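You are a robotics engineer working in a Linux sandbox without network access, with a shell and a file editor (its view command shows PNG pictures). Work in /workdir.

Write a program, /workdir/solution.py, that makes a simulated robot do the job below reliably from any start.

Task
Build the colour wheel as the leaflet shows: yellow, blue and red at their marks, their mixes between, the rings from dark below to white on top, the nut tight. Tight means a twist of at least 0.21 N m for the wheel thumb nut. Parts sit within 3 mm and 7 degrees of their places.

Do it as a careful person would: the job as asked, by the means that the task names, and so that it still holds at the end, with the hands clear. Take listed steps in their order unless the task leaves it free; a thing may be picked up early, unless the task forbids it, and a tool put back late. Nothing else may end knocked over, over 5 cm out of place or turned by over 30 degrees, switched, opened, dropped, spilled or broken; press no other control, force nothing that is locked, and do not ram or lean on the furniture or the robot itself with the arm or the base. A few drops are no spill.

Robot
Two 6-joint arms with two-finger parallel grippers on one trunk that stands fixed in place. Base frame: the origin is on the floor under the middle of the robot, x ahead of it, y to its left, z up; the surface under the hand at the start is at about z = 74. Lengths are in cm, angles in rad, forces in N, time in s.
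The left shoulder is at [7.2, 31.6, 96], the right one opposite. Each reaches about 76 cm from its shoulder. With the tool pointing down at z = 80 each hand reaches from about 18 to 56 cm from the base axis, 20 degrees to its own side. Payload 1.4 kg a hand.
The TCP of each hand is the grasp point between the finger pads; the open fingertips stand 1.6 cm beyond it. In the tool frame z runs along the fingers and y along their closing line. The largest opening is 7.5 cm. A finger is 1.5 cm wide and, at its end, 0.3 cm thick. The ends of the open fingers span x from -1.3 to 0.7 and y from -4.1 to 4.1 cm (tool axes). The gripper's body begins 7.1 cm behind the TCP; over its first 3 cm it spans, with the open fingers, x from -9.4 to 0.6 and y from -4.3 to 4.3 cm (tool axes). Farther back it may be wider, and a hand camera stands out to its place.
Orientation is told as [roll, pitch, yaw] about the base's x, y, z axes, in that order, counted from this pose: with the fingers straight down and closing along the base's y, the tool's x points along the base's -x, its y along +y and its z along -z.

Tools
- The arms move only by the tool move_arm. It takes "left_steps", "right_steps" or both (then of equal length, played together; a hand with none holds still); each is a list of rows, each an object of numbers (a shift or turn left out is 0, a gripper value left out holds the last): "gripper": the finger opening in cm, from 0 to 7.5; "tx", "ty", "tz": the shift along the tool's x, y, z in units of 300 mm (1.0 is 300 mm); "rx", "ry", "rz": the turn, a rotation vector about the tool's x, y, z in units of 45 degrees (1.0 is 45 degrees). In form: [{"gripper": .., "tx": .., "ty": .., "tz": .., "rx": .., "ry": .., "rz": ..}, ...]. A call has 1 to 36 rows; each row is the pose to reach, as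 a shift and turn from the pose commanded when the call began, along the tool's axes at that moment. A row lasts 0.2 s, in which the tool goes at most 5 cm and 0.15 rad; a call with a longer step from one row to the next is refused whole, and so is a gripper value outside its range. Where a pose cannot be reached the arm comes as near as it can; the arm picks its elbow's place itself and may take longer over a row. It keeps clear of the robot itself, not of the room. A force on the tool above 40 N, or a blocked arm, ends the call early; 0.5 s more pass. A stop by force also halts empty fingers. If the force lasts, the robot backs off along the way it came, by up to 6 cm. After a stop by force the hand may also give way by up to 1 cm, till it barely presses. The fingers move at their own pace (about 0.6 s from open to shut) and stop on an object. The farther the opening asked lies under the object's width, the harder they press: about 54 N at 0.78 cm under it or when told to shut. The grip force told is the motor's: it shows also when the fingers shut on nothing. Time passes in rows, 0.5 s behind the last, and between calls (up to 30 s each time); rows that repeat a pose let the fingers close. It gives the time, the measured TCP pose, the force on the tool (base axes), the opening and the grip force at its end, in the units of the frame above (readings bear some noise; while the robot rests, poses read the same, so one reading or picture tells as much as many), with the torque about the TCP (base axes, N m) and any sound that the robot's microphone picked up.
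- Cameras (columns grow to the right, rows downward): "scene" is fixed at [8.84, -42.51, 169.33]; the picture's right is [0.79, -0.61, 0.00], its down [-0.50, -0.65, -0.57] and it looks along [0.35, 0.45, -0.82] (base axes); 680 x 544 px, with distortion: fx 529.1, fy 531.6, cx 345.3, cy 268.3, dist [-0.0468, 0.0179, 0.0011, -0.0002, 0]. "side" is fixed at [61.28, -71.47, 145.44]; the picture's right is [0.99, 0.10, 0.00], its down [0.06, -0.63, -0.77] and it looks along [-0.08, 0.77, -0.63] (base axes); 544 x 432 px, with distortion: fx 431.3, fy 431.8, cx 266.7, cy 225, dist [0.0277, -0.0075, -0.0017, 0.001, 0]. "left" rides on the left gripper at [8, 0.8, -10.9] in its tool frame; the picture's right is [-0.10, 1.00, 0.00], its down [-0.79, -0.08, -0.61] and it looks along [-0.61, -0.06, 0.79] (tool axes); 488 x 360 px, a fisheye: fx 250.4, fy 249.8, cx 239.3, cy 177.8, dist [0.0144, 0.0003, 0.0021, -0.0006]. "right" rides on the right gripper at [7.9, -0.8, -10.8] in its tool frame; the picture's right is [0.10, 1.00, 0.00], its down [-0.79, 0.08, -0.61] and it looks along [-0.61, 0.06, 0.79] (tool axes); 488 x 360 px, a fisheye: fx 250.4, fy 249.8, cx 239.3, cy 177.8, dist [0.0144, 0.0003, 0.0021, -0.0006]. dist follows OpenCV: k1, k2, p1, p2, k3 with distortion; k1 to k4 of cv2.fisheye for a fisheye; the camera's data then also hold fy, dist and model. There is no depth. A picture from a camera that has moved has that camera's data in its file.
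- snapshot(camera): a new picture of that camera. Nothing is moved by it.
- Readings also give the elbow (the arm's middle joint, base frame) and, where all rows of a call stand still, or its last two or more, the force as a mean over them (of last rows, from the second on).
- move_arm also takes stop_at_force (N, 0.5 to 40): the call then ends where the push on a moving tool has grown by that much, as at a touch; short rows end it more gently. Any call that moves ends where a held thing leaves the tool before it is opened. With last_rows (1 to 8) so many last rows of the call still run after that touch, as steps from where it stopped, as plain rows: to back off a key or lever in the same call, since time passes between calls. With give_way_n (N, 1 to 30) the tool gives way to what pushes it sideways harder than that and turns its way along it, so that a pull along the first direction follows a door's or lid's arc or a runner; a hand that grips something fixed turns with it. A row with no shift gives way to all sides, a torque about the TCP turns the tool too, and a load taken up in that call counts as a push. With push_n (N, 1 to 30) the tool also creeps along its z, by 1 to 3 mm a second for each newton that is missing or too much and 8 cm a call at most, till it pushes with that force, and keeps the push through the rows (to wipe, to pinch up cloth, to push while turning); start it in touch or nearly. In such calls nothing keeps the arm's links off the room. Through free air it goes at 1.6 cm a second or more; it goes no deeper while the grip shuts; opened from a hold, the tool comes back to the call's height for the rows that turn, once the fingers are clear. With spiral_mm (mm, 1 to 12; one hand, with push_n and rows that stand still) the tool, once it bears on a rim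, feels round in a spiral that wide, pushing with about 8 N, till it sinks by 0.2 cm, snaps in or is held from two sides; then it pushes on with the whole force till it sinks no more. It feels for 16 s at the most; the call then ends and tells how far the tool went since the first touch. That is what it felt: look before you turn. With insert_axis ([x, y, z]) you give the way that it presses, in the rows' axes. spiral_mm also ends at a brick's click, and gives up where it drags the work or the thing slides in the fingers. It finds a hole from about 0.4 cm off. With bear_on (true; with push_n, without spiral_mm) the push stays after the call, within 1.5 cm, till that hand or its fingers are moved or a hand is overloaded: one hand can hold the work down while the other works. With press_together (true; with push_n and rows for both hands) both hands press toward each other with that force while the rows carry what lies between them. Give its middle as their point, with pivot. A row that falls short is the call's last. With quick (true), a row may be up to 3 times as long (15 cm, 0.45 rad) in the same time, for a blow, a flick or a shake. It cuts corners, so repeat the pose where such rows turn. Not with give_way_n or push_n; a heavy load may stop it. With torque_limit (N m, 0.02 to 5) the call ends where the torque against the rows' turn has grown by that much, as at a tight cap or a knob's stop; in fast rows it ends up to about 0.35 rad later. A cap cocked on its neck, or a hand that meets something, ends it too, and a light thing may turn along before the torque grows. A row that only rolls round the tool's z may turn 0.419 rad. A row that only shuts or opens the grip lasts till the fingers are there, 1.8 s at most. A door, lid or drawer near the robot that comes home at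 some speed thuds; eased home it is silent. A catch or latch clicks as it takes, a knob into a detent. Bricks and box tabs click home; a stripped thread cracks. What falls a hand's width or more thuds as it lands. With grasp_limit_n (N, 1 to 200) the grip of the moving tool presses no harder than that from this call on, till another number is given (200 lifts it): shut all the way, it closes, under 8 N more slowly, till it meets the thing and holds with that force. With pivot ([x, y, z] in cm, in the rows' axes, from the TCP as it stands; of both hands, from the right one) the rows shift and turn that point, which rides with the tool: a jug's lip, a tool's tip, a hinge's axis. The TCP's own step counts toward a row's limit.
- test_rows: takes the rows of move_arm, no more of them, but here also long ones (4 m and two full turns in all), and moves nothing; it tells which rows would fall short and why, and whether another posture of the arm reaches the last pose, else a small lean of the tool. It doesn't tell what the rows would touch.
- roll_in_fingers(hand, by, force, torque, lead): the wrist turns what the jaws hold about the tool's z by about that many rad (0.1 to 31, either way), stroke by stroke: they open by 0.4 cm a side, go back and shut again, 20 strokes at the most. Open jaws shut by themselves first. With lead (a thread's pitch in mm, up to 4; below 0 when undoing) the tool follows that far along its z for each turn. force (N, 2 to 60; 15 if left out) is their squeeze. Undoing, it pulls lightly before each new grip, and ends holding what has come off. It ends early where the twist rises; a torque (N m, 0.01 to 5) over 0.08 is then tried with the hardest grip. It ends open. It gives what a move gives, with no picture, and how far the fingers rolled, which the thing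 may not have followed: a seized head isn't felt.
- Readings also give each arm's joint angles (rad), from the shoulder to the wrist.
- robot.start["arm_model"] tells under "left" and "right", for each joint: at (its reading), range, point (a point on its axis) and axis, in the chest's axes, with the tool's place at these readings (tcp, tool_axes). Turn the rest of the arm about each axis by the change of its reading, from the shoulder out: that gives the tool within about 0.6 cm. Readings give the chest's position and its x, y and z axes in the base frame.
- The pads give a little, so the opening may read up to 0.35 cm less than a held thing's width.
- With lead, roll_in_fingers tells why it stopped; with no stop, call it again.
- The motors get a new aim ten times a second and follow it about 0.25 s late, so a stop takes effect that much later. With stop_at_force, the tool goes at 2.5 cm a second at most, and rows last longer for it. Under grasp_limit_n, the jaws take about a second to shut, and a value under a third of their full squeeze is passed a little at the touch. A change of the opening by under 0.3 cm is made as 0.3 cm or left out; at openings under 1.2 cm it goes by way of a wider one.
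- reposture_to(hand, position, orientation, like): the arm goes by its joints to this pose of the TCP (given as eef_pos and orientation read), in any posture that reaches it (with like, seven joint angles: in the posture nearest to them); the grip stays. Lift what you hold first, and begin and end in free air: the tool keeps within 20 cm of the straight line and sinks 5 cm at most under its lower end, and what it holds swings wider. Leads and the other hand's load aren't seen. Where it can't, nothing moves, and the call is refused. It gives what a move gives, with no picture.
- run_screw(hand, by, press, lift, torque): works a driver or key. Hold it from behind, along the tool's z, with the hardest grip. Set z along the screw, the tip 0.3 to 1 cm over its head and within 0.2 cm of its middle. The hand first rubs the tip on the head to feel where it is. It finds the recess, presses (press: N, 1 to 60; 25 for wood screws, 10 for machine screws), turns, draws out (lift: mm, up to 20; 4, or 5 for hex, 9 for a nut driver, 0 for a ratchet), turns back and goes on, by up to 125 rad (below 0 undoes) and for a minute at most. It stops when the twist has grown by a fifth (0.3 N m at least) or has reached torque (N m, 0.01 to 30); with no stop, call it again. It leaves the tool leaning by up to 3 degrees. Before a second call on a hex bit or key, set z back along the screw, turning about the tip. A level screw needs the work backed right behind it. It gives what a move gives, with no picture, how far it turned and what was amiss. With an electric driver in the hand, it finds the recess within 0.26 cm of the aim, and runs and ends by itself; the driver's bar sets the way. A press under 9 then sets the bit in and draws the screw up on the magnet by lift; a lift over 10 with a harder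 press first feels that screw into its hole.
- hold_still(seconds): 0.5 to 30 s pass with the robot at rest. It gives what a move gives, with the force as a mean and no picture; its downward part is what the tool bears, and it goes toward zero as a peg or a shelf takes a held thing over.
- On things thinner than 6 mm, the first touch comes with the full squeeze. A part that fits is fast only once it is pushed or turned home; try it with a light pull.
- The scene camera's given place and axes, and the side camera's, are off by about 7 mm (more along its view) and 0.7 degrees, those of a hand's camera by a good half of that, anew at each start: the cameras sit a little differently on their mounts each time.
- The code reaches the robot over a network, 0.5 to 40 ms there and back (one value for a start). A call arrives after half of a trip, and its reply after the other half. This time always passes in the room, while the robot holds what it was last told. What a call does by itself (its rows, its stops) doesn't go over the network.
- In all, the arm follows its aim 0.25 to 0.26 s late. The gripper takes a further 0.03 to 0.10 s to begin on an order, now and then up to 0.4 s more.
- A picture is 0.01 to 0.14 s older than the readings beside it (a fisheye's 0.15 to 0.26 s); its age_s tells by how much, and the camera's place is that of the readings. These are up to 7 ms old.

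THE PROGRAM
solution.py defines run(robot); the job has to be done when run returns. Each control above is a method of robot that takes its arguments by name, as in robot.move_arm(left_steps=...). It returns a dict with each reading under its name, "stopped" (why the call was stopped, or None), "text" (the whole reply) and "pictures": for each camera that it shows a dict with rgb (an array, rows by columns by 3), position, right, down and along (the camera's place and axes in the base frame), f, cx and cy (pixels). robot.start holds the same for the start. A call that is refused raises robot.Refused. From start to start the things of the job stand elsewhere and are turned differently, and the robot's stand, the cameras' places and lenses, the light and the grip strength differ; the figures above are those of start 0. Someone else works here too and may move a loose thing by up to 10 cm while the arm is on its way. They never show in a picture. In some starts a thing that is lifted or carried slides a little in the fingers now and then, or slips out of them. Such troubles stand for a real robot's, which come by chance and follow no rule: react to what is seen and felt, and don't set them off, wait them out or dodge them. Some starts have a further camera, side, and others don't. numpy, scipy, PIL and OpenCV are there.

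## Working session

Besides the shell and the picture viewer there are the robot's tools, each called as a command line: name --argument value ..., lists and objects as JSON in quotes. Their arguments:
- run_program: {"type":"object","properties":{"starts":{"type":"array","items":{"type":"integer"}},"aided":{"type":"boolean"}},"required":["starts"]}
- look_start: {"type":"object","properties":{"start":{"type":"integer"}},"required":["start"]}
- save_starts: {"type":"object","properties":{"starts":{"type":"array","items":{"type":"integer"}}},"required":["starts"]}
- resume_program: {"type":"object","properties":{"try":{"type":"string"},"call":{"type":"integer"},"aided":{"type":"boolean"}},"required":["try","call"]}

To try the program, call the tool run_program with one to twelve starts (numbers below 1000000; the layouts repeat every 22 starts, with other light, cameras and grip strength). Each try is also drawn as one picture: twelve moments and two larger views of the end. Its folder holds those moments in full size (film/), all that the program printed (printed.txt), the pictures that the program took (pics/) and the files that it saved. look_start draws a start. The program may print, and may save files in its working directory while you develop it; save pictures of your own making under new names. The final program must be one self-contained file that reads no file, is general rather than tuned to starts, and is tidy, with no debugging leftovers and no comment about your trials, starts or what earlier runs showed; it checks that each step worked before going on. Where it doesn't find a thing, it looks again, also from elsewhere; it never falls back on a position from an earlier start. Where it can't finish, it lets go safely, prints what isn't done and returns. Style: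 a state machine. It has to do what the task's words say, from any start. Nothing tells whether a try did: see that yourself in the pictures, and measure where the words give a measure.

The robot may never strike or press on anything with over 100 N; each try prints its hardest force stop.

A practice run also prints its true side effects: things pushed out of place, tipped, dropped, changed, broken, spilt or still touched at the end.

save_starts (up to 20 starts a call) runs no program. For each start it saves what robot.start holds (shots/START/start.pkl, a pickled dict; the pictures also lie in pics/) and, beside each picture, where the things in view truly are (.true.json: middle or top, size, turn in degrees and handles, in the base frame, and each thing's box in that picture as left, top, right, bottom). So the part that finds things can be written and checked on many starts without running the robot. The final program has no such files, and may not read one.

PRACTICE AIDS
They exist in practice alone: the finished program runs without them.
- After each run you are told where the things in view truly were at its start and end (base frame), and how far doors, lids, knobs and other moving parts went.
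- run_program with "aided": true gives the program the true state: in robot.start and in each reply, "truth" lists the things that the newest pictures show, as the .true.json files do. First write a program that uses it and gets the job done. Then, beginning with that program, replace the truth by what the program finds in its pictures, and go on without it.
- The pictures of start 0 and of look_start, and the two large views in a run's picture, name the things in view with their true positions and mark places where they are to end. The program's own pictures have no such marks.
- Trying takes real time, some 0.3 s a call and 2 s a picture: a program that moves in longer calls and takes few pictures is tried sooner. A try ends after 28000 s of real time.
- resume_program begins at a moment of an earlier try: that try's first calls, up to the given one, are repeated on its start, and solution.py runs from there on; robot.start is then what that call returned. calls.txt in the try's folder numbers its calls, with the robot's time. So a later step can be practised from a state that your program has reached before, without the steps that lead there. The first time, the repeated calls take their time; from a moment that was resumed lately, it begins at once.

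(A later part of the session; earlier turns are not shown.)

```bash
cd /workdir; cat src/p4_arm.py src/p5_plan.py
```

```text
# ---------------------------------------------------------------------------- the arms

STIFFNESS = np.array([80, 80, 80, 40, 10, 10])                  # N m/rad
FRICTION = np.array([7, 27, 18, 20, 17, 14]) / 1000             # how far a moving joint trails its aim
BACKLASH = np.array([0.2, 0.11, 0.05, 0.16, 0.2, 0.22]) * DEG
SMALLEST_STEP = np.array([2, 3, 4, 5, 6, 8]) / 1000
AIM_MIN = np.maximum(Q_MIN + 0.005, [-9, -9, 0.3, -9, -9, -9])     # the elbow is never asked to be quite straight
# What the readings miss: joint offsets, sag under weight, the stand's pose, the tool's pose.
ERROR_MEAN = np.r_[np.array([0, 0.5, 0, -1, 0, 0, 0, 0.02, -0.03, 0.24, -0.1, 0]) * DEG,
                   0.2, 0, -0.1, 0, -0.5 * DEG, 0, 0, 0, -0.1, 0, 0, 0]
ERROR_SPREAD = np.r_[np.array([1.5, 1.5, 1.5, 3, 3, 3, 0.01, 0.04, 0.04, 0.25, 0.2, 0.01]) * DEG,
                     spread(1, 0.3, 0.3, 0.5), spread(0.06, 0.08, 0.3, 0.3)]

RESTS = {'left': (32 * DEG, [28, 44, 100]), 'right': (-50 * DEG, [23, -51, 100])}
NEAREST_WALL = 56.0     # how far left the arms may go until the board has shown where the table ends


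class Interrupted(Exception):
    """A move ended early, or can't be made."""


def true_joints(q, errors):
    fore = q[1] + q[2] - math.pi / 2
    wrist = fore + q[3] - math.pi / 2
    on_wrist = -1.3 * math.sin(wrist) * math.sin(q[4])
    on_elbow = on_wrist + 5.5 * math.cos(fore - 0.2)
    weight = [0, on_elbow + 8 * math.sin(q[1]), on_elbow, on_wrist, -math.cos(wrist) * math.cos(q[4]), 0]
    return q + errors[:6] + errors[6:12] * weight


def eased(count):
    t = np.arange(1, count + 1) / count
    return t * t * (3 - 2 * t)


class Arm:
    """One arm. Its joints are soft and stick, so each aim leads the wanted angle by the joint's friction."""

    def __init__(self, robot, hand):
        self.robot, self.hand = robot, hand
        self.mount, self.white = nominal_mount(hand), None
        self.lead = np.array([FRICTION, FRICTION]) + BACKLASH
        azimuth, place = RESTS[hand]
        self.rest = pose(tool_axes(azimuth, 8 * DEG), place)
        self.wall = NEAREST_WALL
        self.aim, self.astray, self.calibrated = None, True, False
        self.set_errors(ERROR_MEAN)
        self.read(robot.start)

    def set_errors(self, errors):
        self.errors = errors
        self.stand, self.wrist = nudge(np.eye(4), errors[12:18]), nudge(np.eye(4), errors[18:])

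    def read(self, reply):
        self.reply, self.opening = reply, reply[self.hand + '_opening']
        motors = np.delete(reply[self.hand + '_joint angles'], 2)
        if self.hand == 'left':
            motors = motors * [-1, 1, 1, 1, -1, -1] + [0, 0, 0, 0, math.pi, 0]
        if self.aim is None:
            self.aim = motors
        self.q = motors - BACKLASH * np.clip((self.aim - motors) / FRICTION, -1, 1)

    def pose_at(self, q):
        return self.stand @ forward(self.hand, true_joints(q, self.errors)) @ self.wrist

    @property
    def T(self):
        return self.pose_at(self.q)

    @property
    def shoulder(self):
        return apply(self.stand, SHOULDER[self.hand])

    @property
    def twist(self):
        """The torque on the tool about the vertical."""
        return self.reply[self.hand + '_torque'][2]

    def distance(self, place):
        return norm((place - self.shoulder)[:2])

    def solve(self, T):
        """Joints for a pose, and the room that is left to the arm's limits, roughly in cm."""
        wanted, slack = inverse(self.hand, inv(self.stand) @ T @ inv(self.wrist))
        q = 2 * wanted - true_joints(wanted, self.errors)
        q += wanted - true_joints(q, self.errors)
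        camera = apply(T, [9.5, 0, -11.5]) - self.shoulder
        body_room = math.hypot(camera[0], camera[1]) - 12 + max(0.0, -8 - camera[2])
        wall_room = self.wall - 9.5 - apply(T, [-4.4, 0, -22])[1]
        return q, min(slack - 0.25, body_room, wall_room, 15 * (np.minimum(q - Q_MIN, Q_MAX - q).min() - 0.04))

    def resync(self):
        """After a stop or a row that fell short the commanded pose is unknown; this sets it to where the arm stands."""
        T = forward(self.hand, self.q)
        angles = Rotation.from_matrix(T[:3, :3] @ TOOL_DOWN).as_euler('xyz')
        try:
            reply = self.robot.reposture_to(hand=self.hand, position=T[:3, 3].tolist(), orientation=angles.tolist())
        except self.robot.Refused:
            return
        self.aim, self.astray = None if reply['stopped'] else self.q, bool(reply['stopped'])
        self.read(reply)

    def command(self, aims, opening=None, **options):
        """Sends the aims as rows, with further rows between any that lie too far apart."""
        rows, last = [], self.aim
        for aim in aims:
            step = offset(forward(self.hand, aim), forward(self.hand, last))
            count = math.ceil(max(norm(step[:3]) / 4.6, norm(step[3:]) / 0.14, 1e-9))
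            rows += [last + (aim - last) * (k + 1) / count for k in range(count)]
            last = aim
        for first in range(0, len(rows), 36):
            origin, steps = inv(forward(self.hand, self.aim)), []
            for aim in rows[first:first + 36]:
                T = origin @ forward(self.hand, aim)
                values = np.r_[T[:3, 3] / 30, rotvec(T[:3, :3]) / (45 * DEG)].tolist()
                steps.append(dict(zip(('tx', 'ty', 'tz', 'rx', 'ry', 'rz'), values)))
                if opening is not None:
                    steps[-1]['gripper'] = float(np.clip(opening, 0, 7.5))
            reply = self.robot.move_arm(**{self.hand + '_steps': steps}, **options)
            if reply['stopped'] or 'out of reach' in reply['text']:
                self.aim, self.astray = None, True
                self.read(reply)
                raise Interrupted
            self.aim = aim
            self.read(reply)

    def follow(self, path, opening=None, force=(0, 0, 0), twist=(0, 0, 0), rest=3, **options):
        """Takes the joints along a path, the tool pushing with a force (N) and a twist (N m) in base axes."""
        path = np.array([self.q] + list(path))
        push, aims = np.clip(self.aim - self.q, -self.lead[1], self.lead[0]), []
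        senses = np.sign(np.diff(path, axis=0).round(6)) * (np.ptp(path, axis=0) > SMALLEST_STEP)
        for last, q, sense in zip(path, path[1:], senses):
            load = jacobian(self.hand, q).T @ np.r_[np.divide(force, 100), twist] / STIFFNESS
            wanted = np.where(sense == 0, push, np.where(sense > 0, self.lead[0], -self.lead[1]))
            reversal = np.linspace(push, wanted, 1 + math.ceil(abs(wanted - push).max() / 0.035 - 0.3))[1:]
            aims += list(last + reversal + load) + [q + wanted + load]
            push = wanted
        self.command(np.clip(aims + aims[-1:] * rest, AIM_MIN, Q_MAX - 0.005), opening, **options)

    def travel(self, path, opening=None):
        """Follows a path through free air, and learns each joint's friction from how far it trails at the end."""
        if self.astray:
            self.resync()
        self.follow(path, opening)
        self.astray |= (abs(self.aim - self.q) > FRICTION + 0.035).any()
        run = path[-1] - path[max(-5, -len(path))]
        trail = (self.aim - self.q) * np.sign(run)
        for lead, driven in zip(self.lead, (run > 0.025, run < -0.025)):
            lead += 0.25 * np.clip(trail - lead, -0.4 * FRICTION, 0.4 * FRICTION) * driven

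    def leg(self, a, b):
        """An eased path from one set of joint angles to another."""
        step = offset(self.pose_at(b), self.pose_at(a))
        count = math.ceil(1.5 * max(norm(step[:3]) / 3.8, norm(step[3:]) / 0.125, abs(b - a).max() / 0.125) + 2)
        return [a + (b - a) * share for share in eased(count)]

    def slide(self, goal, pace=0.8, start=None, **options):
        """Straight to a pose, at about pace cm a row."""
        start = self.T if start is None else start
        step = offset(goal, start)
        count = math.ceil(max(norm(step[:3]) / pace, norm(step[3:]) / 0.06) + 2)
        self.follow([self.solve(nudge(start, step * share))[0] for share in eased(count)], **options)

    def swing(self, centre, hold, angle, **options):
        """Turns the tool about the z axis of a pose; hold is the tool in that pose's axes."""
        shares = eased(math.ceil(abs(angle) / (5.5 * DEG)) + 2)
        self.follow([self.solve(centre @ turn(UP * angle * share) @ hold)[0] for share in shares], **options)

    def senses(self, goal):
        """The way in which each joint turns as the tool comes down to a pose."""
        return np.where(self.solve(goal)[0] >= self.solve(raised(goal, 2))[0], 1, -1)

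    def settle(self, goal, senses, rise=2.0):
        """Comes down to a pose from above, each joint from a given side, so that its friction and play repeat."""
        end, top = self.solve(goal)[0], self.solve(raised(goal, rise))[0]
        down = np.maximum((end - top) * senses, 0) * senses
        swing = np.maximum(0.022 - abs(down), 0) * senses
        early = np.r_[eased(3), np.ones(4)]
        path = [end - down * (1 - share) - swing * (1 - part) for share, part in zip(eased(7), early)]
        self.follow(self.leg(self.q, end - down) + [end - down - swing] + path)

    def grip(self, opening, squeeze=200):
        self.command([self.aim] * (4 if squeeze == 200 else 8), opening, grasp_limit_n=squeeze)

    def look(self, masked=True):
        view = View(self.robot.snapshot(camera=self.hand)['pictures'][self.hand])
        if self.white is not None:
            view.balance(self.white)
        view.T = self.mount
        if masked:
            view.cover(PALM, 3)
            for side in (1, -1):
                for points in (FINGER_TIP, FINGER_ROOT):
                    view.cover(finger_points(points, side, self.opening), 2)
        view.T = self.T @ self.mount
        return view

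    def find_fingers(self):
        """Learns where the hand camera really sits, from the outline of the open fingers."""
        view = self.look(masked=False)
        view.T = self.mount
        fit = refine(view, finger_shape(self.opening), np.eye(4), spread(0.3, 0.3, 1.5, 1.5), reaches=(16, 10, 6, 3, 2))
        if fit.support > 0.75:
            self.mount = inv(fit.T) @ self.mount
        return fit.support > 0.75

    def calibrate(self, sightings):
        """Fits the arm's errors to pairs of joint angles and the pose in which the tool truly was."""
        def misfit(errors):
            self.set_errors(errors)
            misses = [offset(self.pose_at(q), T) / spread(0.12, 0.12, 0.25, 0.25) for q, T in sightings]
            return np.r_[np.ravel(misses), (errors - ERROR_MEAN) / ERROR_SPREAD]

        self.set_errors(least_squares(misfit, self.errors, x_scale=ERROR_SPREAD, loss='soft_l1', f_scale=2,
                                      max_nfev=8).x)


# ---------------------------------------------------------------------------- room to move, and grasps

def grid(xs, ys, zs):
    return np.array([[x, y, z] for x in xs for y in ys for z in zs], float)


FINGER_SKIN = np.array([[x, y, z] for z, thick in ((1.62, 0.2), (1, 0.3), (0.3, 0.4), (-0.5, 0.5), (-1.5, 0.7),
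                                                   (-2.7, 1.2), (-4, 1.7), (-5.5, 2.4))
                        for x in np.linspace(0.85 * z - 1.8, 0.87, round(4 - 0.7 * z)) for y in (0.05, thick)])
HAND_BULK = np.r_[grid(np.linspace(-9.4, 0.95, 8), np.linspace(-6, 6, 9), [-6.5]),
                  grid([-9.4, 0.95], np.linspace(-5, 5, 7), [-8.3, -10.1]),
                  extrude(circle(3.3, 12), -13, -17) + [-4.4, 0, 0],
                  grid(np.linspace(0, 7, 6), [0], [-11.2]),
                  grid([7.3, 10.2], [-2.3, -0.8, 0.8, 2.3], [-11.8]), grid([8.7], [-2.3, -0.8, 0.8, 2.3], [-10.3])]
SHUT_HAND_BULK = HAND_BULK.clip([-99, -4.4, -99], [99, 4.4, 99])


def finger_skin(opening):
    return np.r_[finger_points(FINGER_SKIN, 1, opening), finger_points(FINGER_SKIN, -1, opening)]


def wall_beside(board):
    return NEAREST_WALL if board is None else board[1, 3] + TABLE_HALF


class Relief:
    """How high things stand on the table, once with a narrow and once with a wide berth round them."""
    STEP, CORNER = 0.2, np.array([10.0, -85.0])

    def __init__(self, board, wheel, parts):
        self.board = board
        self.narrow = np.full((400, 850), TABLE_Z, np.float32)
        self.narrow[:, self.cells(np.array([0, wall_beside(board)]))[1]:] = 200
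        self.add(extrude(oblong(0, 17, 45), 0, 91))     # the robot's own stand
        if board is not None:
            self.add(apply(board, extrude(oblong(0, *BOARD_HALF), 0, 0)))
            self.add(apply(board, extrude(LEAFLET, 0, 35)))
        if wheel is not None:
            self.add(apply(wheel, extrude(circle(DISC_RADIUS, 24), 0, 0)))
            self.add(apply(wheel, extrude(circle(0.6, 8), 0, POST_HEIGHT)))
            for angle in np.arange(12) * 30 * DEG:
                self.add(apply(wheel @ turn(UP * angle), extrude(oblong(PEG_RADIUS, 0.8, 0.4), 0, PEG_HEIGHT)))
        for part in parts:
            self.add(apply(wheel @ part.seat if part.fitted else part.T, part.corners))
        self.wide = cv2.dilate(self.narrow, cv2.getStructuringElement(cv2.MORPH_ELLIPSE, (13, 13)))

    def cells(self, points):
        return ((points[..., :2] - self.CORNER) / self.STEP).round().astype(np.int32)

    def add(self, points):
        mask = np.zeros(self.narrow.shape, np.uint8)
        cv2.fillConvexPoly(mask, cv2.convexHull(np.ascontiguousarray(self.cells(points)[:, ::-1])), 1)
        np.maximum(self.narrow, points[:, 2].max(), out=self.narrow, where=mask > 0)

    def height(self, points, wide=False):
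        cells = np.clip(self.cells(points), 0, np.array(self.narrow.shape) - 1)
        return (self.wide if wide else self.narrow)[cells[..., 0], cells[..., 1]]

    def headroom(self, T, points, wide=False):
        points = apply(T, points)
        return (points[:, 2] - self.height(points, wide)).min()

    def inland(self, place):
        """Whether a place is well away from the table's edges."""
        return (place[..., 0] > 24) & (abs(place[..., 1] - self.board[1, 3]) < TABLE_HALF - 8)

    def screens(self, target, eye):
        """Whether something stands between a place and a camera."""
        line = np.linspace(target, eye, 30)
        line = line[norm((line - target)[:, :2], axis=1) > 3.5]
        return bool((self.height(line, wide=True) > line[:, 2]).any())


def route(arm, relief, goal, points):
    """The lowest way to a pose, up, across and down, on which these points of the hand clear everything."""
    start, end = arm.T, arm.solve(goal)[0]
    for z in min(start[2, 3], goal[2, 3]) + np.array([0, 2.5, 5, 8, 12, 17, 23]):
        a, b = (arm.solve(raised(T, z - T[2, 3]))[0] if z > T[2, 3] + 0.5 else q
                for T, q in ((start, arm.q), (goal, end)))
        if all(relief.headroom(arm.pose_at(q), points, wide=True) > 1.3
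               for q in np.linspace(a, b, 3 * len(arm.leg(a, b)))):
            break
    stops = [arm.q, a, b, end]
< truncated lines 303-307 >
    R = tool_axes(heading(target - arm.shoulder), lean * DEG, roll * DEG)
    return pose(R, target - R @ spot)


def viewpoints(arm, relief, target, distances):
    """Poses from which the hand camera sees a place; first those from which it shows near by and a little aslant."""
    rated = []
    for distance, lean, (roll, aside) in product(distances, range(-10, 51, 10),
                                                 ((0, 0), (90, 0), (-90, 0), (90, 0.4), (-90, -0.4))):
        T = facing(arm, target, [4.5 - distance / 8, aside * distance, distance], lean, roll)
        eye = apply(T, arm.mount[:3, 3])
        slant = math.acos(unit(eye - target)[2])
        rated.append((distance / 8 + abs(slant / DEG - 32) / 10 + abs(roll) / 70 + 3 * relief.screens(target, eye), T))
    for _, T in sorted(rated, key=lambda entry: entry[0]):
        if arm.solve(T)[1] > 1 and relief.headroom(T, np.r_[finger_skin(7.5), HAND_BULK], wide=True) > 1.5:
            yield T


def sighting_poses(arm, relief, target, count):
    """Widely differing poses from which the hand camera sees the wheel, in the order of a short tour."""
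    found = []
    for _ in range(600):
        aside, lean, roll, *spot = RANDOM.uniform([-1.3, 0, -1.7, -3, -6, 13], [1.3, 0.8, 1.7, 8, 6, 21])
        R = tool_axes(heading(target - arm.shoulder) + aside, lean, roll - aside)
        T = pose(R, target - R @ spot)
        q, room = arm.solve(T)
        if room > 1.5 and relief.headroom(T, np.r_[finger_skin(7.5), HAND_BULK], wide=True) > 3.5:
            found.append((q * [3, 2, 1, 1, 1, 0.5], T))
    chosen, tour = found[:1], []
    while len(chosen) < min(count, len(found)):
        chosen.append(max(found, key=lambda entry: min(norm(entry[0] - q) for q, _ in chosen)))
    while chosen:
        last = tour[-1] if tour else facing(arm, target, [0, 0, 0], 20)
        tour.append(chosen.pop(np.argmin([norm((T - last)[:3, :3]) for _, T in chosen]))[1])
    return tour


Grasp = namedtuple('Grasp', 'T width final cost')           # T: the tool in the part's axes; final: fit for the seat
Plan = namedtuple('Plan', 'cost arm grasp opening direct')  # direct: the part isn't set down on its way


def pinch(part, direction, lean, along=0.0, gap=0.4):
    """The tool in a part's axes, its lowest corner gap above the part's foot, and the width between its fingers."""
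    R = tool_axes(0, lean)
    tip = FINGER_TIP[[0, 2]] @ R.T
    place = np.array([along - 0.8 * math.sin(lean), 0, gap - part.height / 2 - tip[:, 2].min()])
    outline = part.body.edges['point'] @ rot(UP * direction)
    ahead = outline[:, 0] - place[0]
    across = outline[(ahead < tip[1, 0] + 0.9) & (ahead > tip[0, 0] - 0.5 - 1.5 * math.tan(lean)), 1]
    place[1] = (across.min() + across.max()) / 2
    return turn(UP * direction) @ pose(R, place), np.ptp(across)


def square_grasps(part):
    """Ways to hold a part for fitting it: a block by its inner and outer face, the nut with the wrist above it."""
    if part.round:
        ways = [(k * 15 * DEG, 0, 0.35) for k in range(24)]
    else:
        ways = [(side * 90 * DEG, along, gap) for side in (1, -1)
                for along, gap in ((0, 0.4), (0.5, 0.4), (-0.5, 0.4), (0, 0.75))]
    return [Grasp(pinch(part, direction, degrees * DEG, along, gap)[0], part.width,
                  part.name != 'nut' or 15 <= degrees <= 25, ((degrees - 10) / 25) ** 2 + 2 * abs(along) + 3 * gap - 1)
            for degrees in range(-15, 56, 5) for direction, along, gap in ways]


def fetching_grasps(part):
    """Further ways to hold a part, good only for bringing it to a better place.

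    A block is safe between its inner and outer face, or between a slanted side and the corner across from it.
    It may creep out of any other hold, so those are a last resort.
    """
    ways = []
    for direction, along in product(range(0, 360, 15), (0,) if part.round else (0, -0.5, -1)):
        skew = 0 if part.round else abs((direction + 45) % 90 - 45)
        unsafe = not part.round and abs(direction % 180 - 90) > 15
        ways.append((direction, along, (skew / 12) ** 1.5 + 2 * along ** 2 + 7 * unsafe))
    if not part.round:
        corner = (part.corners[1] @ rot(UP * 15 * DEG))[0]
        ways += [(direction, side * corner + along, 0.5 + 6 * along ** 2)
                 for direction, side in ((15, 1), (345, 1), (165, -1), (195, -1)) for along in (0, -0.4)]
    return [Grasp(*pinch(part, direction * DEG, degrees * DEG, along, gap), False,
                  cost + min(degrees, 50) / 40 + 2 * gap + 0.2)
            for degrees in range(0, 86, 5) for direction, along, cost in ways for gap in (0.4, 0.75)
            if degrees >= 30 or cost < 1.5]


def strain(arm, T, rise=3.5):
    """A cost for working at a pose and above it: small in the middle of the arm's range, infinite outside."""
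    q, room = arm.solve(T)
    if room > 0:
        room = min(room, arm.solve(raised(T, rise))[1])
    if room <= 0:
        return math.inf
    flatness = max(0, tilt_of(T) / DEG - 40)
    return 1.5 / (room + 0.1) + 0.15 * (q[4] - math.pi / 2) ** 2 + 0.05 * q[5] ** 2 + 0.25 * flatness


def free_opening(relief, T, width, spares=(1.8, 1.3, 0.9)):
    """The opening with which the hand can stand round a part without touching anything else, if there is one."""
    if relief.headroom(T, HAND_BULK, wide=True) > 0.4:
        for opening in np.minimum(7.5, np.add(width, spares)):
            if opening >= width + min(spares) and min(relief.headroom(T, finger_skin(gap))
                                                      for gap in (opening + 0.4, width + 0.2)) > 0.1:
                return opening
    return None


def seating(arm, relief, wheel, part, hold, play=0.0):
    """The cost of bringing a part to its seat with the tool at hold, and the part's pose on the wheel when let go.

    A block may be let go as much as play above its seat.
    """
    if not part.round:
        T = wheel @ part.seat @ hold
        cost = strain(arm, T)
        free = cost < math.inf and free_opening(relief, raised(T, play), part.width, (0.6,))
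        return cost if free else math.inf, part.seat
    rise = POST_HEIGHT + 2.5 - part.seat[2, 3]
    if part.name == 'nut':
        seat, sweep = nut_stroke(arm, raised(wheel @ part.seat, 1.5), hold)
        cost = strain(arm, seat @ hold, 2.5) + 2 * (MAX_SWEEP - sweep) if sweep > 50 * DEG else math.inf
        return cost, inv(wheel) @ seat
    seats = [turn(UP * k * 15 * DEG) @ part.seat for k in range(24)]
    costs = [strain(arm, wheel @ seat @ hold, rise) for seat in seats]
    for index in np.argsort(costs)[:4]:
        for fall in np.arange(0, 3.7 if costs[index] < math.inf else 0, 0.4):
            seat = raised(seats[index], fall)
            if relief.headroom(wheel @ seat @ hold, HAND_BULK, wide=True) > 0.5:
                return costs[index] + 0.15 * fall, seat
    return math.inf, part.seat


MAX_SWEEP = 120 * DEG


def nut_stroke(arm, nut, hold):
    """The nut's pose where a stroke of the hand begins, and how far the hand can turn it clockwise from there."""
    middle = upright(nut[:3, 3], heading(nut[:3, 3] - arm.shoulder) - heading(hold[:3, 2]))
    for sweep in np.linspace(MAX_SWEEP, 0, 13):
        if min(arm.solve(middle @ turn(UP * side * sweep / 2) @ hold)[1] for side in (1, -1)) > 1.8:
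            break
    return middle @ turn(UP * sweep / 2), sweep


def seat_options(arms, relief, wheel, part):
    """Each (cost, arm, grasp) with which the part can be brought to its seat, the cheapest first."""
    options, known = [], {}
    for index, grasp in enumerate(square_grasps(part)):
        for arm in arms if grasp.final else []:
            key = arm.hand, index // 24 if part.round else index
            if key not in known:
                known[key] = seating(arm, relief, wheel, part, grasp.T)[0]
            if known[key] < math.inf:
                options.append((grasp.cost + known[key], arm, grasp))
    return sorted(options, key=lambda option: option[0])


def picks(options, relief, T, count, shunned=()):
    """The cheapest of some (cost, arm, grasp) with which a part lying at T can be taken."""
    ranked = [(cost + strain(arm, T @ grasp.T) + 3 * sum(norm((T @ grasp.T - S)[:3, :3]) < 0.3 for S in shunned),
               arm, grasp) for cost, arm, grasp in options if arm.distance(T[:3, 3]) < 75]
    found = []
    for cost, arm, grasp in sorted(ranked, key=lambda option: option[0]):
        opening = cost < math.inf and len(found) < count and free_opening(relief, T @ grasp.T, grasp.width)
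        if opening:
            found.append(Plan(cost + max(0.0, grasp.width + 1.8 - opening), arm, grasp, opening, True))
    return sorted(found, key=lambda plan: plan.cost)


def clear_places(relief, part):
    """Places on the table or the board with nothing near, where the part could be set down."""
    around = np.c_[np.r_[circle(1.5, 6), circle(3.5, 12), circle(5.5, 20)], np.zeros(38)]
    for place in filter(relief.inland, grid(np.arange(25, 60, 3), np.arange(-44, 57, 4), [0])):
        floor = relief.height(place + around, wide=True)
        if floor.max() < BOARD_Z + 0.1 and np.ptp(relief.height(place + around[:18], wide=True)) < 0.1:
            yield place + UP * (relief.height(place) + part.height / 2)


def stance(part, hold):
    """How a held part meets a level floor: flat, or tipped where the hand would otherwise lie too low."""
    T = turn(hold[:3, 1] * max(0.0, math.acos(-hold[2, 2]) - 45 * DEG))
    return raised(T, -part.height / 2 - apply(T, part.corners)[:, 2].min())


def staging(arm, relief, part, hold, width, finals):
    """The cost of setting a held part down and taking it anew for its seat, and where it would lie."""
    held, places = stance(part, hold) @ hold, []
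    finals = finals[:48 if part.round else 8]
    taker = finals[0][1] if finals else arm
    for place in clear_places(relief, part):
        yaw = heading(place - arm.shoulder) - heading(np.cross(held[:3, 1], UP))
        cost = strain(arm, upright(place, yaw) @ held) + norm(place - part.T[:3, 3]) / 30
        places.append((cost + abs(taker.distance(place) - 42) / 6, place, yaw))
    found = [(math.inf, None)]
    for _, place, yaw in sorted(places, key=lambda entry: entry[0])[:16:2]:
        for stop in (upright(place, yaw + k * 22.5 * DEG) for k in range(-4, 5, 4 if part.round else 1)):
            cost = strain(arm, stop @ held) + norm(place - part.T[:3, 3]) / 60
            if cost < math.inf and free_opening(relief, raised(stop @ held, 0.5), width):
                found.append((cost + min([plan.cost for plan in picks(finals, relief, stop, 1)] + [30]), stop))
    return min(found, key=lambda entry: entry[0])


def make_plan(arms, relief, part, finals, shunned):
    """How to take a part: straight to its seat if that goes well, else to a better place. None: out of reach."""
    plans = picks(finals, relief, part.T, 4, shunned)
    if not plans or plans[0].cost > 6:
        options = [(grasp.cost, arm, grasp) for grasp in square_grasps(part) + fetching_grasps(part) for arm in arms]
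        for plan in picks(options, relief, part.T, 6, shunned)[::3]:
            onward = staging(plan.arm, relief, part, plan.grasp.T, plan.grasp.width, finals)[0]
            plans.append(plan._replace(cost=plan.cost + 2 + onward, direct=False))
    return min((plan for plan in plans if plan.cost < math.inf), key=lambda plan: plan.cost, default=None)


TOUCH_REACH = 73.2      # how far from a shoulder the fingertips can still be set on a part


def drag_ways(arms, relief, part):
    """Straight shifts that take a part nearer or into the open, the best first; an upended part is pushed over."""
    centre, outline = part.T[:3, 3], apply(part.T, part.body.edges['point'])
    halo = np.r_[outline, outline + 1.8 * unit((outline - centre) * [1, 1, 0])]
    floor = TABLE_Z if centre[2] - part.height / 2 < TABLE_Z + 0.3 else max(BOARD_Z, outline[:, 2].min())
    ways = grid(*[np.arange(-50, 51) / 2] * 2, [0]).reshape(101, 101, 3)
    reach = np.min([norm((centre + ways - arm.shoulder)[..., :2], axis=2) for arm in arms], 0)
    under, around = relief.height(outline + ways[:, :, None]), relief.height(halo + ways[:, :, None])
    blocked = (under > floor + 0.1).sum(2)
    free = (blocked <= blocked[50, 50]) & (reach <= max(reach[50, 50], TOUCH_REACH))
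    cost = (np.maximum(0, abs(reach - 45) - 15) / 2 + 6 * (around > max(floor, BOARD_Z) + 0.1).mean(2)
            + 0.5 * (np.ptp(under, axis=2) > 0.5) + 3 * ~relief.inland(centre + ways))

    def at(table, way):
        return table[round(50 + 2 * way[0]), round(50 + 2 * way[1])]

    if upended(part.T):
        back = -5.2 * unit(part.T[:3, 2] * [1, 1, 0])       # onto the face on which it lay before
        return [back, -back] if at(cost, back) < at(cost, -back) + 5 else [-back, back]
    present = cost[50, 50]
    for _ in range(70):     # a place counts nearly as good as the best one that it leads to
        cost = np.where(free, np.minimum(cost, cv2.erode(cost, None) + 0.035), 99)
    rated = []
    for direction in unit(np.c_[circle(1, 24), np.zeros(24)]):
        ray = takewhile(lambda way: at(free, way), (direction * step / 2 for step in range(28)))
        rated.append(min(((at(cost, way) + 0.02 * norm(way), way) for way in ray), key=lambda entry: entry[0]))
    rated.sort(key=lambda entry: entry[0])
    return [way + 0.5 * unit(way) for value, way in rated if value < present - 0.3 and norm(way) > 0.7]


def touches(arm, part, way):
    """Poses in which a corner of the shut fingertips lies in the part's hole, or behind a part that is upended."""
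    if upended(part.T):
        spots = [(0, part.T[:3, 3] - 2.7 * unit(way) + 0.6 * UP)]
    else:
        hole = apply(part.T, [*part.hole, part.height / 2]) - 0.2 * unit(way)
        inward = unit((arm.shoulder - hole) * [1, 1, 0])
        spots = [(8 * inset, hole + inset * inward) for inset in (0, 0.4, 0.8)]
    rated = []
    for (cost, spot), lean, roll in product(spots, (5, 15, 30, 40, 46, 50, 54, 58), (0, 40, -40, 60, -60, 80, -80)):
        T = facing(arm, spot, [0.87, 0, 1.62], lean, roll)
        rated.append((cost + strain(arm, T, 4.5) + (abs(roll) / 50) ** 3 + lean / 50, T))
    return [T for cost, T in sorted(rated, key=lambda entry: entry[0]) if cost < math.inf]


def plan_drag(arms, relief, part):
    """The arm, its pose on the part and the shift with which to drag a part that can't be taken well; else None."""
    ways = drag_ways(arms, relief, part)[:6]
    for arm in sorted(arms, key=lambda arm: abs(arm.distance(part.T[:3, 3]) - 42)):
        for way, T in ((way, T) for way in ways for T in touches(arm, part, way)):
            stations = [shift(way * share) @ T for share in (1, 0.75, 0.5, 0.25, 0)]
            if all(strain(arm, S) < math.inf and relief.headroom(S, SHUT_HAND_BULK, wide=True) > 0.7
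                   and relief.headroom(S, finger_skin(0.4)) > 0.1 for S in stations):
                return arm, T, way
    return None
```

```bash
cd /workdir; cat src/p1_geom.py; sed -n 322,342p src/p6_job.py; sed -n 82,94p src/p5_plan.py
```

```text
"""Builds the colour wheel: twelve blocks on their pegs, five rings on the post, the nut tight.

Lengths are in cm and angles in rad. Poses are 4 x 4 matrices in the robot's base frame.
"""
import math
from collections import namedtuple
from itertools import product, takewhile

import cv2
import numpy as np
from scipy.optimize import least_squares, linear_sum_assignment, linprog
from scipy.spatial import ConvexHull
from scipy.spatial.transform import Rotation

cv2.setNumThreads(1)

# ---------------------------------------------------------------------------- geometry

DEG = math.pi / 180
EX, EY, UP = np.eye(3)
inv = np.linalg.inv
norm = np.linalg.norm


def unit(v):
    return np.asarray(v, float) / (norm(v, axis=-1, keepdims=True) + 1e-12)


def wrap(angle):
    return (angle + math.pi) % (2 * math.pi) - math.pi


def rot(vector):
    return cv2.Rodrigues(np.asarray(vector, float))[0]


def rotvec(R):
    return Rotation.from_matrix(R).as_rotvec()


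def pose(R=None, p=(0, 0, 0)):
    T = np.eye(4)
    if R is not None:
        T[:3, :3] = R
    T[:3, 3] = p
    return T


def turn(vector):
    return pose(rot(vector))


def shift(vector):
    return pose(p=vector)


def apply(T, points):
    return np.asarray(points, float) @ T[:3, :3].T + T[:3, 3]


def nudge(T, step):
    """T shifted by step[:3] and turned about its own origin by step[3:], in base axes."""
    return pose(rot(step[3:]) @ T[:3, :3], T[:3, 3] + step[:3])


def offset(T, origin):
    """The step that nudges origin to T."""
    return np.r_[T[:3, 3] - origin[:3, 3], rotvec(T[:3, :3] @ origin[:3, :3].T)]


def heading(v):
    return math.atan2(v[1], v[0])


def upright(p, yaw):
    return pose(rot(UP * yaw), p)


def level(T, z):
    """T set upright at a height."""
    return upright([T[0, 3], T[1, 3], z], heading(T[:3, 0]))


def raised(T, height):
    return shift(UP * height) @ T


def tilt_of(T):
    return math.acos(min(1.0, abs(T[2, 2])))


# ---------------------------------------------------------------------------- arm kinematics
# Joints: azimuth, shoulder, elbow, wrist pitch, wrist swing, roll.

SHOULDER = {'left': np.array([6.0, 30.0, 96.0]), 'right': np.array([6.0, -30.0, 96.0])}
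SIDE = {'left': 1, 'right': -1}
Q_MIN = np.array([-2.583, -1.536, 0.035, -1.536, 0.035, -2.059])
Q_MAX = np.array([2.583, 2.059, 3.054, 1.536, 3.107, 2.059])
UPPER_ARM, FOREARM, FOREARM_BEND = 26.4, math.hypot(24.5, 6), math.atan2(6, 24.5)
TOOL_DOWN = np.diag([-1.0, 1.0, -1.0])


def chain(hand, q):
    """The tool's pose, and a point and the direction of each joint's axis."""
    base = rot(UP * q[0])
    fore = base @ rot(EY * (q[1] + q[2] - math.pi / 2))
    wrist = base @ rot(EY * (q[1] + q[2] + q[3] - math.pi))
    swung = wrist @ rot(EX * (math.pi / 2 - q[4]))
    palm = swung @ rot(UP * -q[5])
    p1 = SHOULDER[hand] + 2 * base[:, 0]
    p2 = p1 + base @ [UPPER_ARM * math.sin(q[1]), 0, UPPER_ARM * math.cos(q[1])]
    p3 = p2 + fore @ [24.5, 0, 6]
    p4 = p3 - 7.4 * wrist[:, 2]
    points = np.array([SHOULDER[hand], p1, p2, p3, p4, p4])
    axes = np.array([UP, base[:, 1], base[:, 1], base[:, 1], -wrist[:, 0], -swung[:, 2]])
    return pose(palm @ TOOL_DOWN, p4 + palm @ [-4.4, 0, -16.63]), points, axes


def forward(hand, q):
    return chain(hand, q)[0]


def jacobian(hand, q):
    T, points, axes = chain(hand, q)
    return np.c_[np.cross(axes, T[:3, 3] - points), axes].T


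def inverse(hand, T):
    """Joint angles for a pose, and by how much the arm could still stretch."""
    wrist = apply(T, [-4.4, 0, -16.63]) - SHOULDER[hand]
    azimuth = heading(wrist)
    palm = rot(UP * -azimuth) @ T[:3, :3] @ TOOL_DOWN
    pitch, swing = math.atan2(palm[0, 2], palm[2, 2]), math.asin(max(-1.0, min(1.0, palm[1, 2])))
    roll = -heading(rot(EX * swing) @ rot(EY * -pitch) @ palm[:, 0])
    x = math.hypot(wrist[0], wrist[1]) + 7.4 * math.sin(pitch) - 2
    z = wrist[2] + 7.4 * math.cos(pitch)
    span = math.hypot(x, z)
    cosine = (span ** 2 - UPPER_ARM ** 2 - FOREARM ** 2) / (2 * UPPER_ARM * FOREARM)
    bend = math.acos(max(-1.0, min(1.0, cosine)))
    shoulder = math.atan2(x, z) - math.atan2(FOREARM * math.sin(bend), UPPER_ARM + FOREARM * math.cos(bend))
    elbow = bend + FOREARM_BEND
    q = np.array([azimuth, shoulder, elbow, pitch + math.pi - shoulder - elbow, swing + math.pi / 2, roll])
    return q, UPPER_ARM + FOREARM - span


def tool_axes(azimuth, lean, roll=0.0):
    """Fingers down, leaning outward along the azimuth, then rolled."""
    return rot(UP * azimuth) @ rot(EY * -lean) @ rot(UP * roll) @ TOOL_DOWN


# ---------------------------------------------------------------------------- pictures

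GAMMA = 2.2


def sample(image, uv):
    """Bilinear lookup of an array of pixel positions."""
    flat = uv.reshape(-1, 2).astype(np.float32)
    grid = np.r_[flat, np.zeros((-len(flat) % 512, 2), np.float32)].reshape(-1, 512, 2)
    values = cv2.remap(image, grid, None, cv2.INTER_LINEAR, borderMode=cv2.BORDER_REPLICATE)
    return values.reshape((-1,) + image.shape[2:])[:len(flat)].reshape(uv.shape[:-1] + image.shape[2:])


class View:
    """A picture with its lens, its camera's pose and a mask of what shows nothing of the scene."""

    def __init__(self, picture):
        self.rgb = np.asarray(picture['rgb'])
        u, _, vt = np.linalg.svd(np.array([picture['right'], picture['down'], picture['along']], float).T)
        self.T = pose(u @ vt, picture['position'])
        self.focal = np.array([picture['f'], picture.get('fy', picture['f'])])
        self.centre = np.array([picture['cx'], picture['cy']])
        self.dist = np.r_[picture.get('dist', []), np.zeros(5)]
        self.fisheye = picture.get('model') == 'fisheye'
        self.blind = np.ones(self.rgb.shape[:2], np.float32)
        self.blind[3:-3, 3:-3] = 0
        if self.fisheye:
            y, x = np.indices(self.blind.shape)
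            self.blind[np.hypot(x - self.centre[0], y - self.centre[1]) > 1.03 * self.focal[0]] = 1
        self.balance(np.array([205.0, 197.0, 180.0]))

    def balance(self, white):
        """Scales the colours so that the wheel's white face reads (1, 1, 1)."""
        image = (self.rgb / white).astype(np.float32)
        self.light = cv2.GaussianBlur(image ** GAMMA, (0, 0), 0.6)
        self.hsv = cv2.cvtColor(cv2.GaussianBlur(image, (0, 0), 0.85), cv2.COLOR_RGB2HSV)

    @property
    def eye(self):
        return self.T[:3, 3]

    def lens(self, X):
        """Pixels of points given in the camera's axes."""
        k = self.dist
        if self.fisheye:
            radius = np.hypot(X[..., 0], X[..., 1]) + 1e-9
            angle = np.arctan2(radius, X[..., 2])
            a2 = np.minimum(angle ** 2, 2.0)
            gain = angle * (1 + a2 * (k[0] + a2 * (k[1] + a2 * (k[2] + a2 * k[3])))) / radius
            return X[..., :2] * gain[..., None] * self.focal + self.centre
        depth = np.maximum(X[..., 2], 1.0)
        x, y = X[..., 0] / depth, X[..., 1] / depth
        r2 = np.minimum(x * x + y * y, 1.5)
        gain = 1 + r2 * (k[0] + r2 * (k[1] + r2 * k[4]))
        return np.stack([x * gain + 2 * k[2] * x * y + k[3] * (r2 + 2 * x * x),
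                         y * gain + k[2] * (r2 + 2 * y * y) + 2 * k[3] * x * y], -1) * self.focal + self.centre

    def project(self, points):
        return self.lens((np.asarray(points, float) - self.eye) @ self.T[:3, :3])

    def cover(self, points, grow):
        """Marks the convex outline of these points as blind."""
        mask = np.zeros(self.blind.shape, np.uint8)
        outline = cv2.convexHull(self.project(points).round().astype(np.int32))
        cv2.fillConvexPoly(mask, outline, 1)
        cv2.polylines(mask, [outline], True, 1, 2 * grow + 1)
        self.blind[mask > 0] = 1
            return self.review
        if norm(self.wheel[:3, 3] - self.work_place()) > (6 if part.round else 1.8) and self.attempts < 8:
            return self.draw_wheel
        return self.inspect

    def locate_wheel(self):
        """Looks for the wheel; its first sighting also gives the board, and the fixed camera's tilt and colours."""
        shape = self.built()
        for view in self.lookouts():
            fit = find_wheel(view, shape, [part for part in self.parts if part.fitted])
            if fit.support < 0.4:
                continue
            if self.scene is None and not view.fisheye:
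                white = white_of(view, fit.T)
                view.balance(white)
                fit = refine(view, shape, fit.T, spread(1, 1, 0.8, 5), level(fit.T, DISC_Z))
                view.T = level(fit.T, DISC_Z) @ inv(fit.T) @ view.T
                self.scene = view.T, white
            self.wheel, self.lost = level(fit.T, DISC_Z), False
            self.board = find_board(view, self.wheel) if self.board is None else self.board
            for arm in self.arms:
        if all(relief.headroom(arm.pose_at(q), points, wide=True) > 1.3
               for q in np.linspace(a, b, 3 * len(arm.leg(a, b)))):
            break
    stops = [arm.q, a, b, end]
    return [q for a, b in zip(stops, stops[1:]) if a is not b for q in arm.leg(a, b)]


def facing(arm, target, spot, lean, roll=0.0):
    """The tool's pose in which the target lies at a spot given in tool axes."""
    R = tool_axes(heading(target - arm.shoulder), lean * DEG, roll * DEG)
    return pose(R, target - R @ spot)
```

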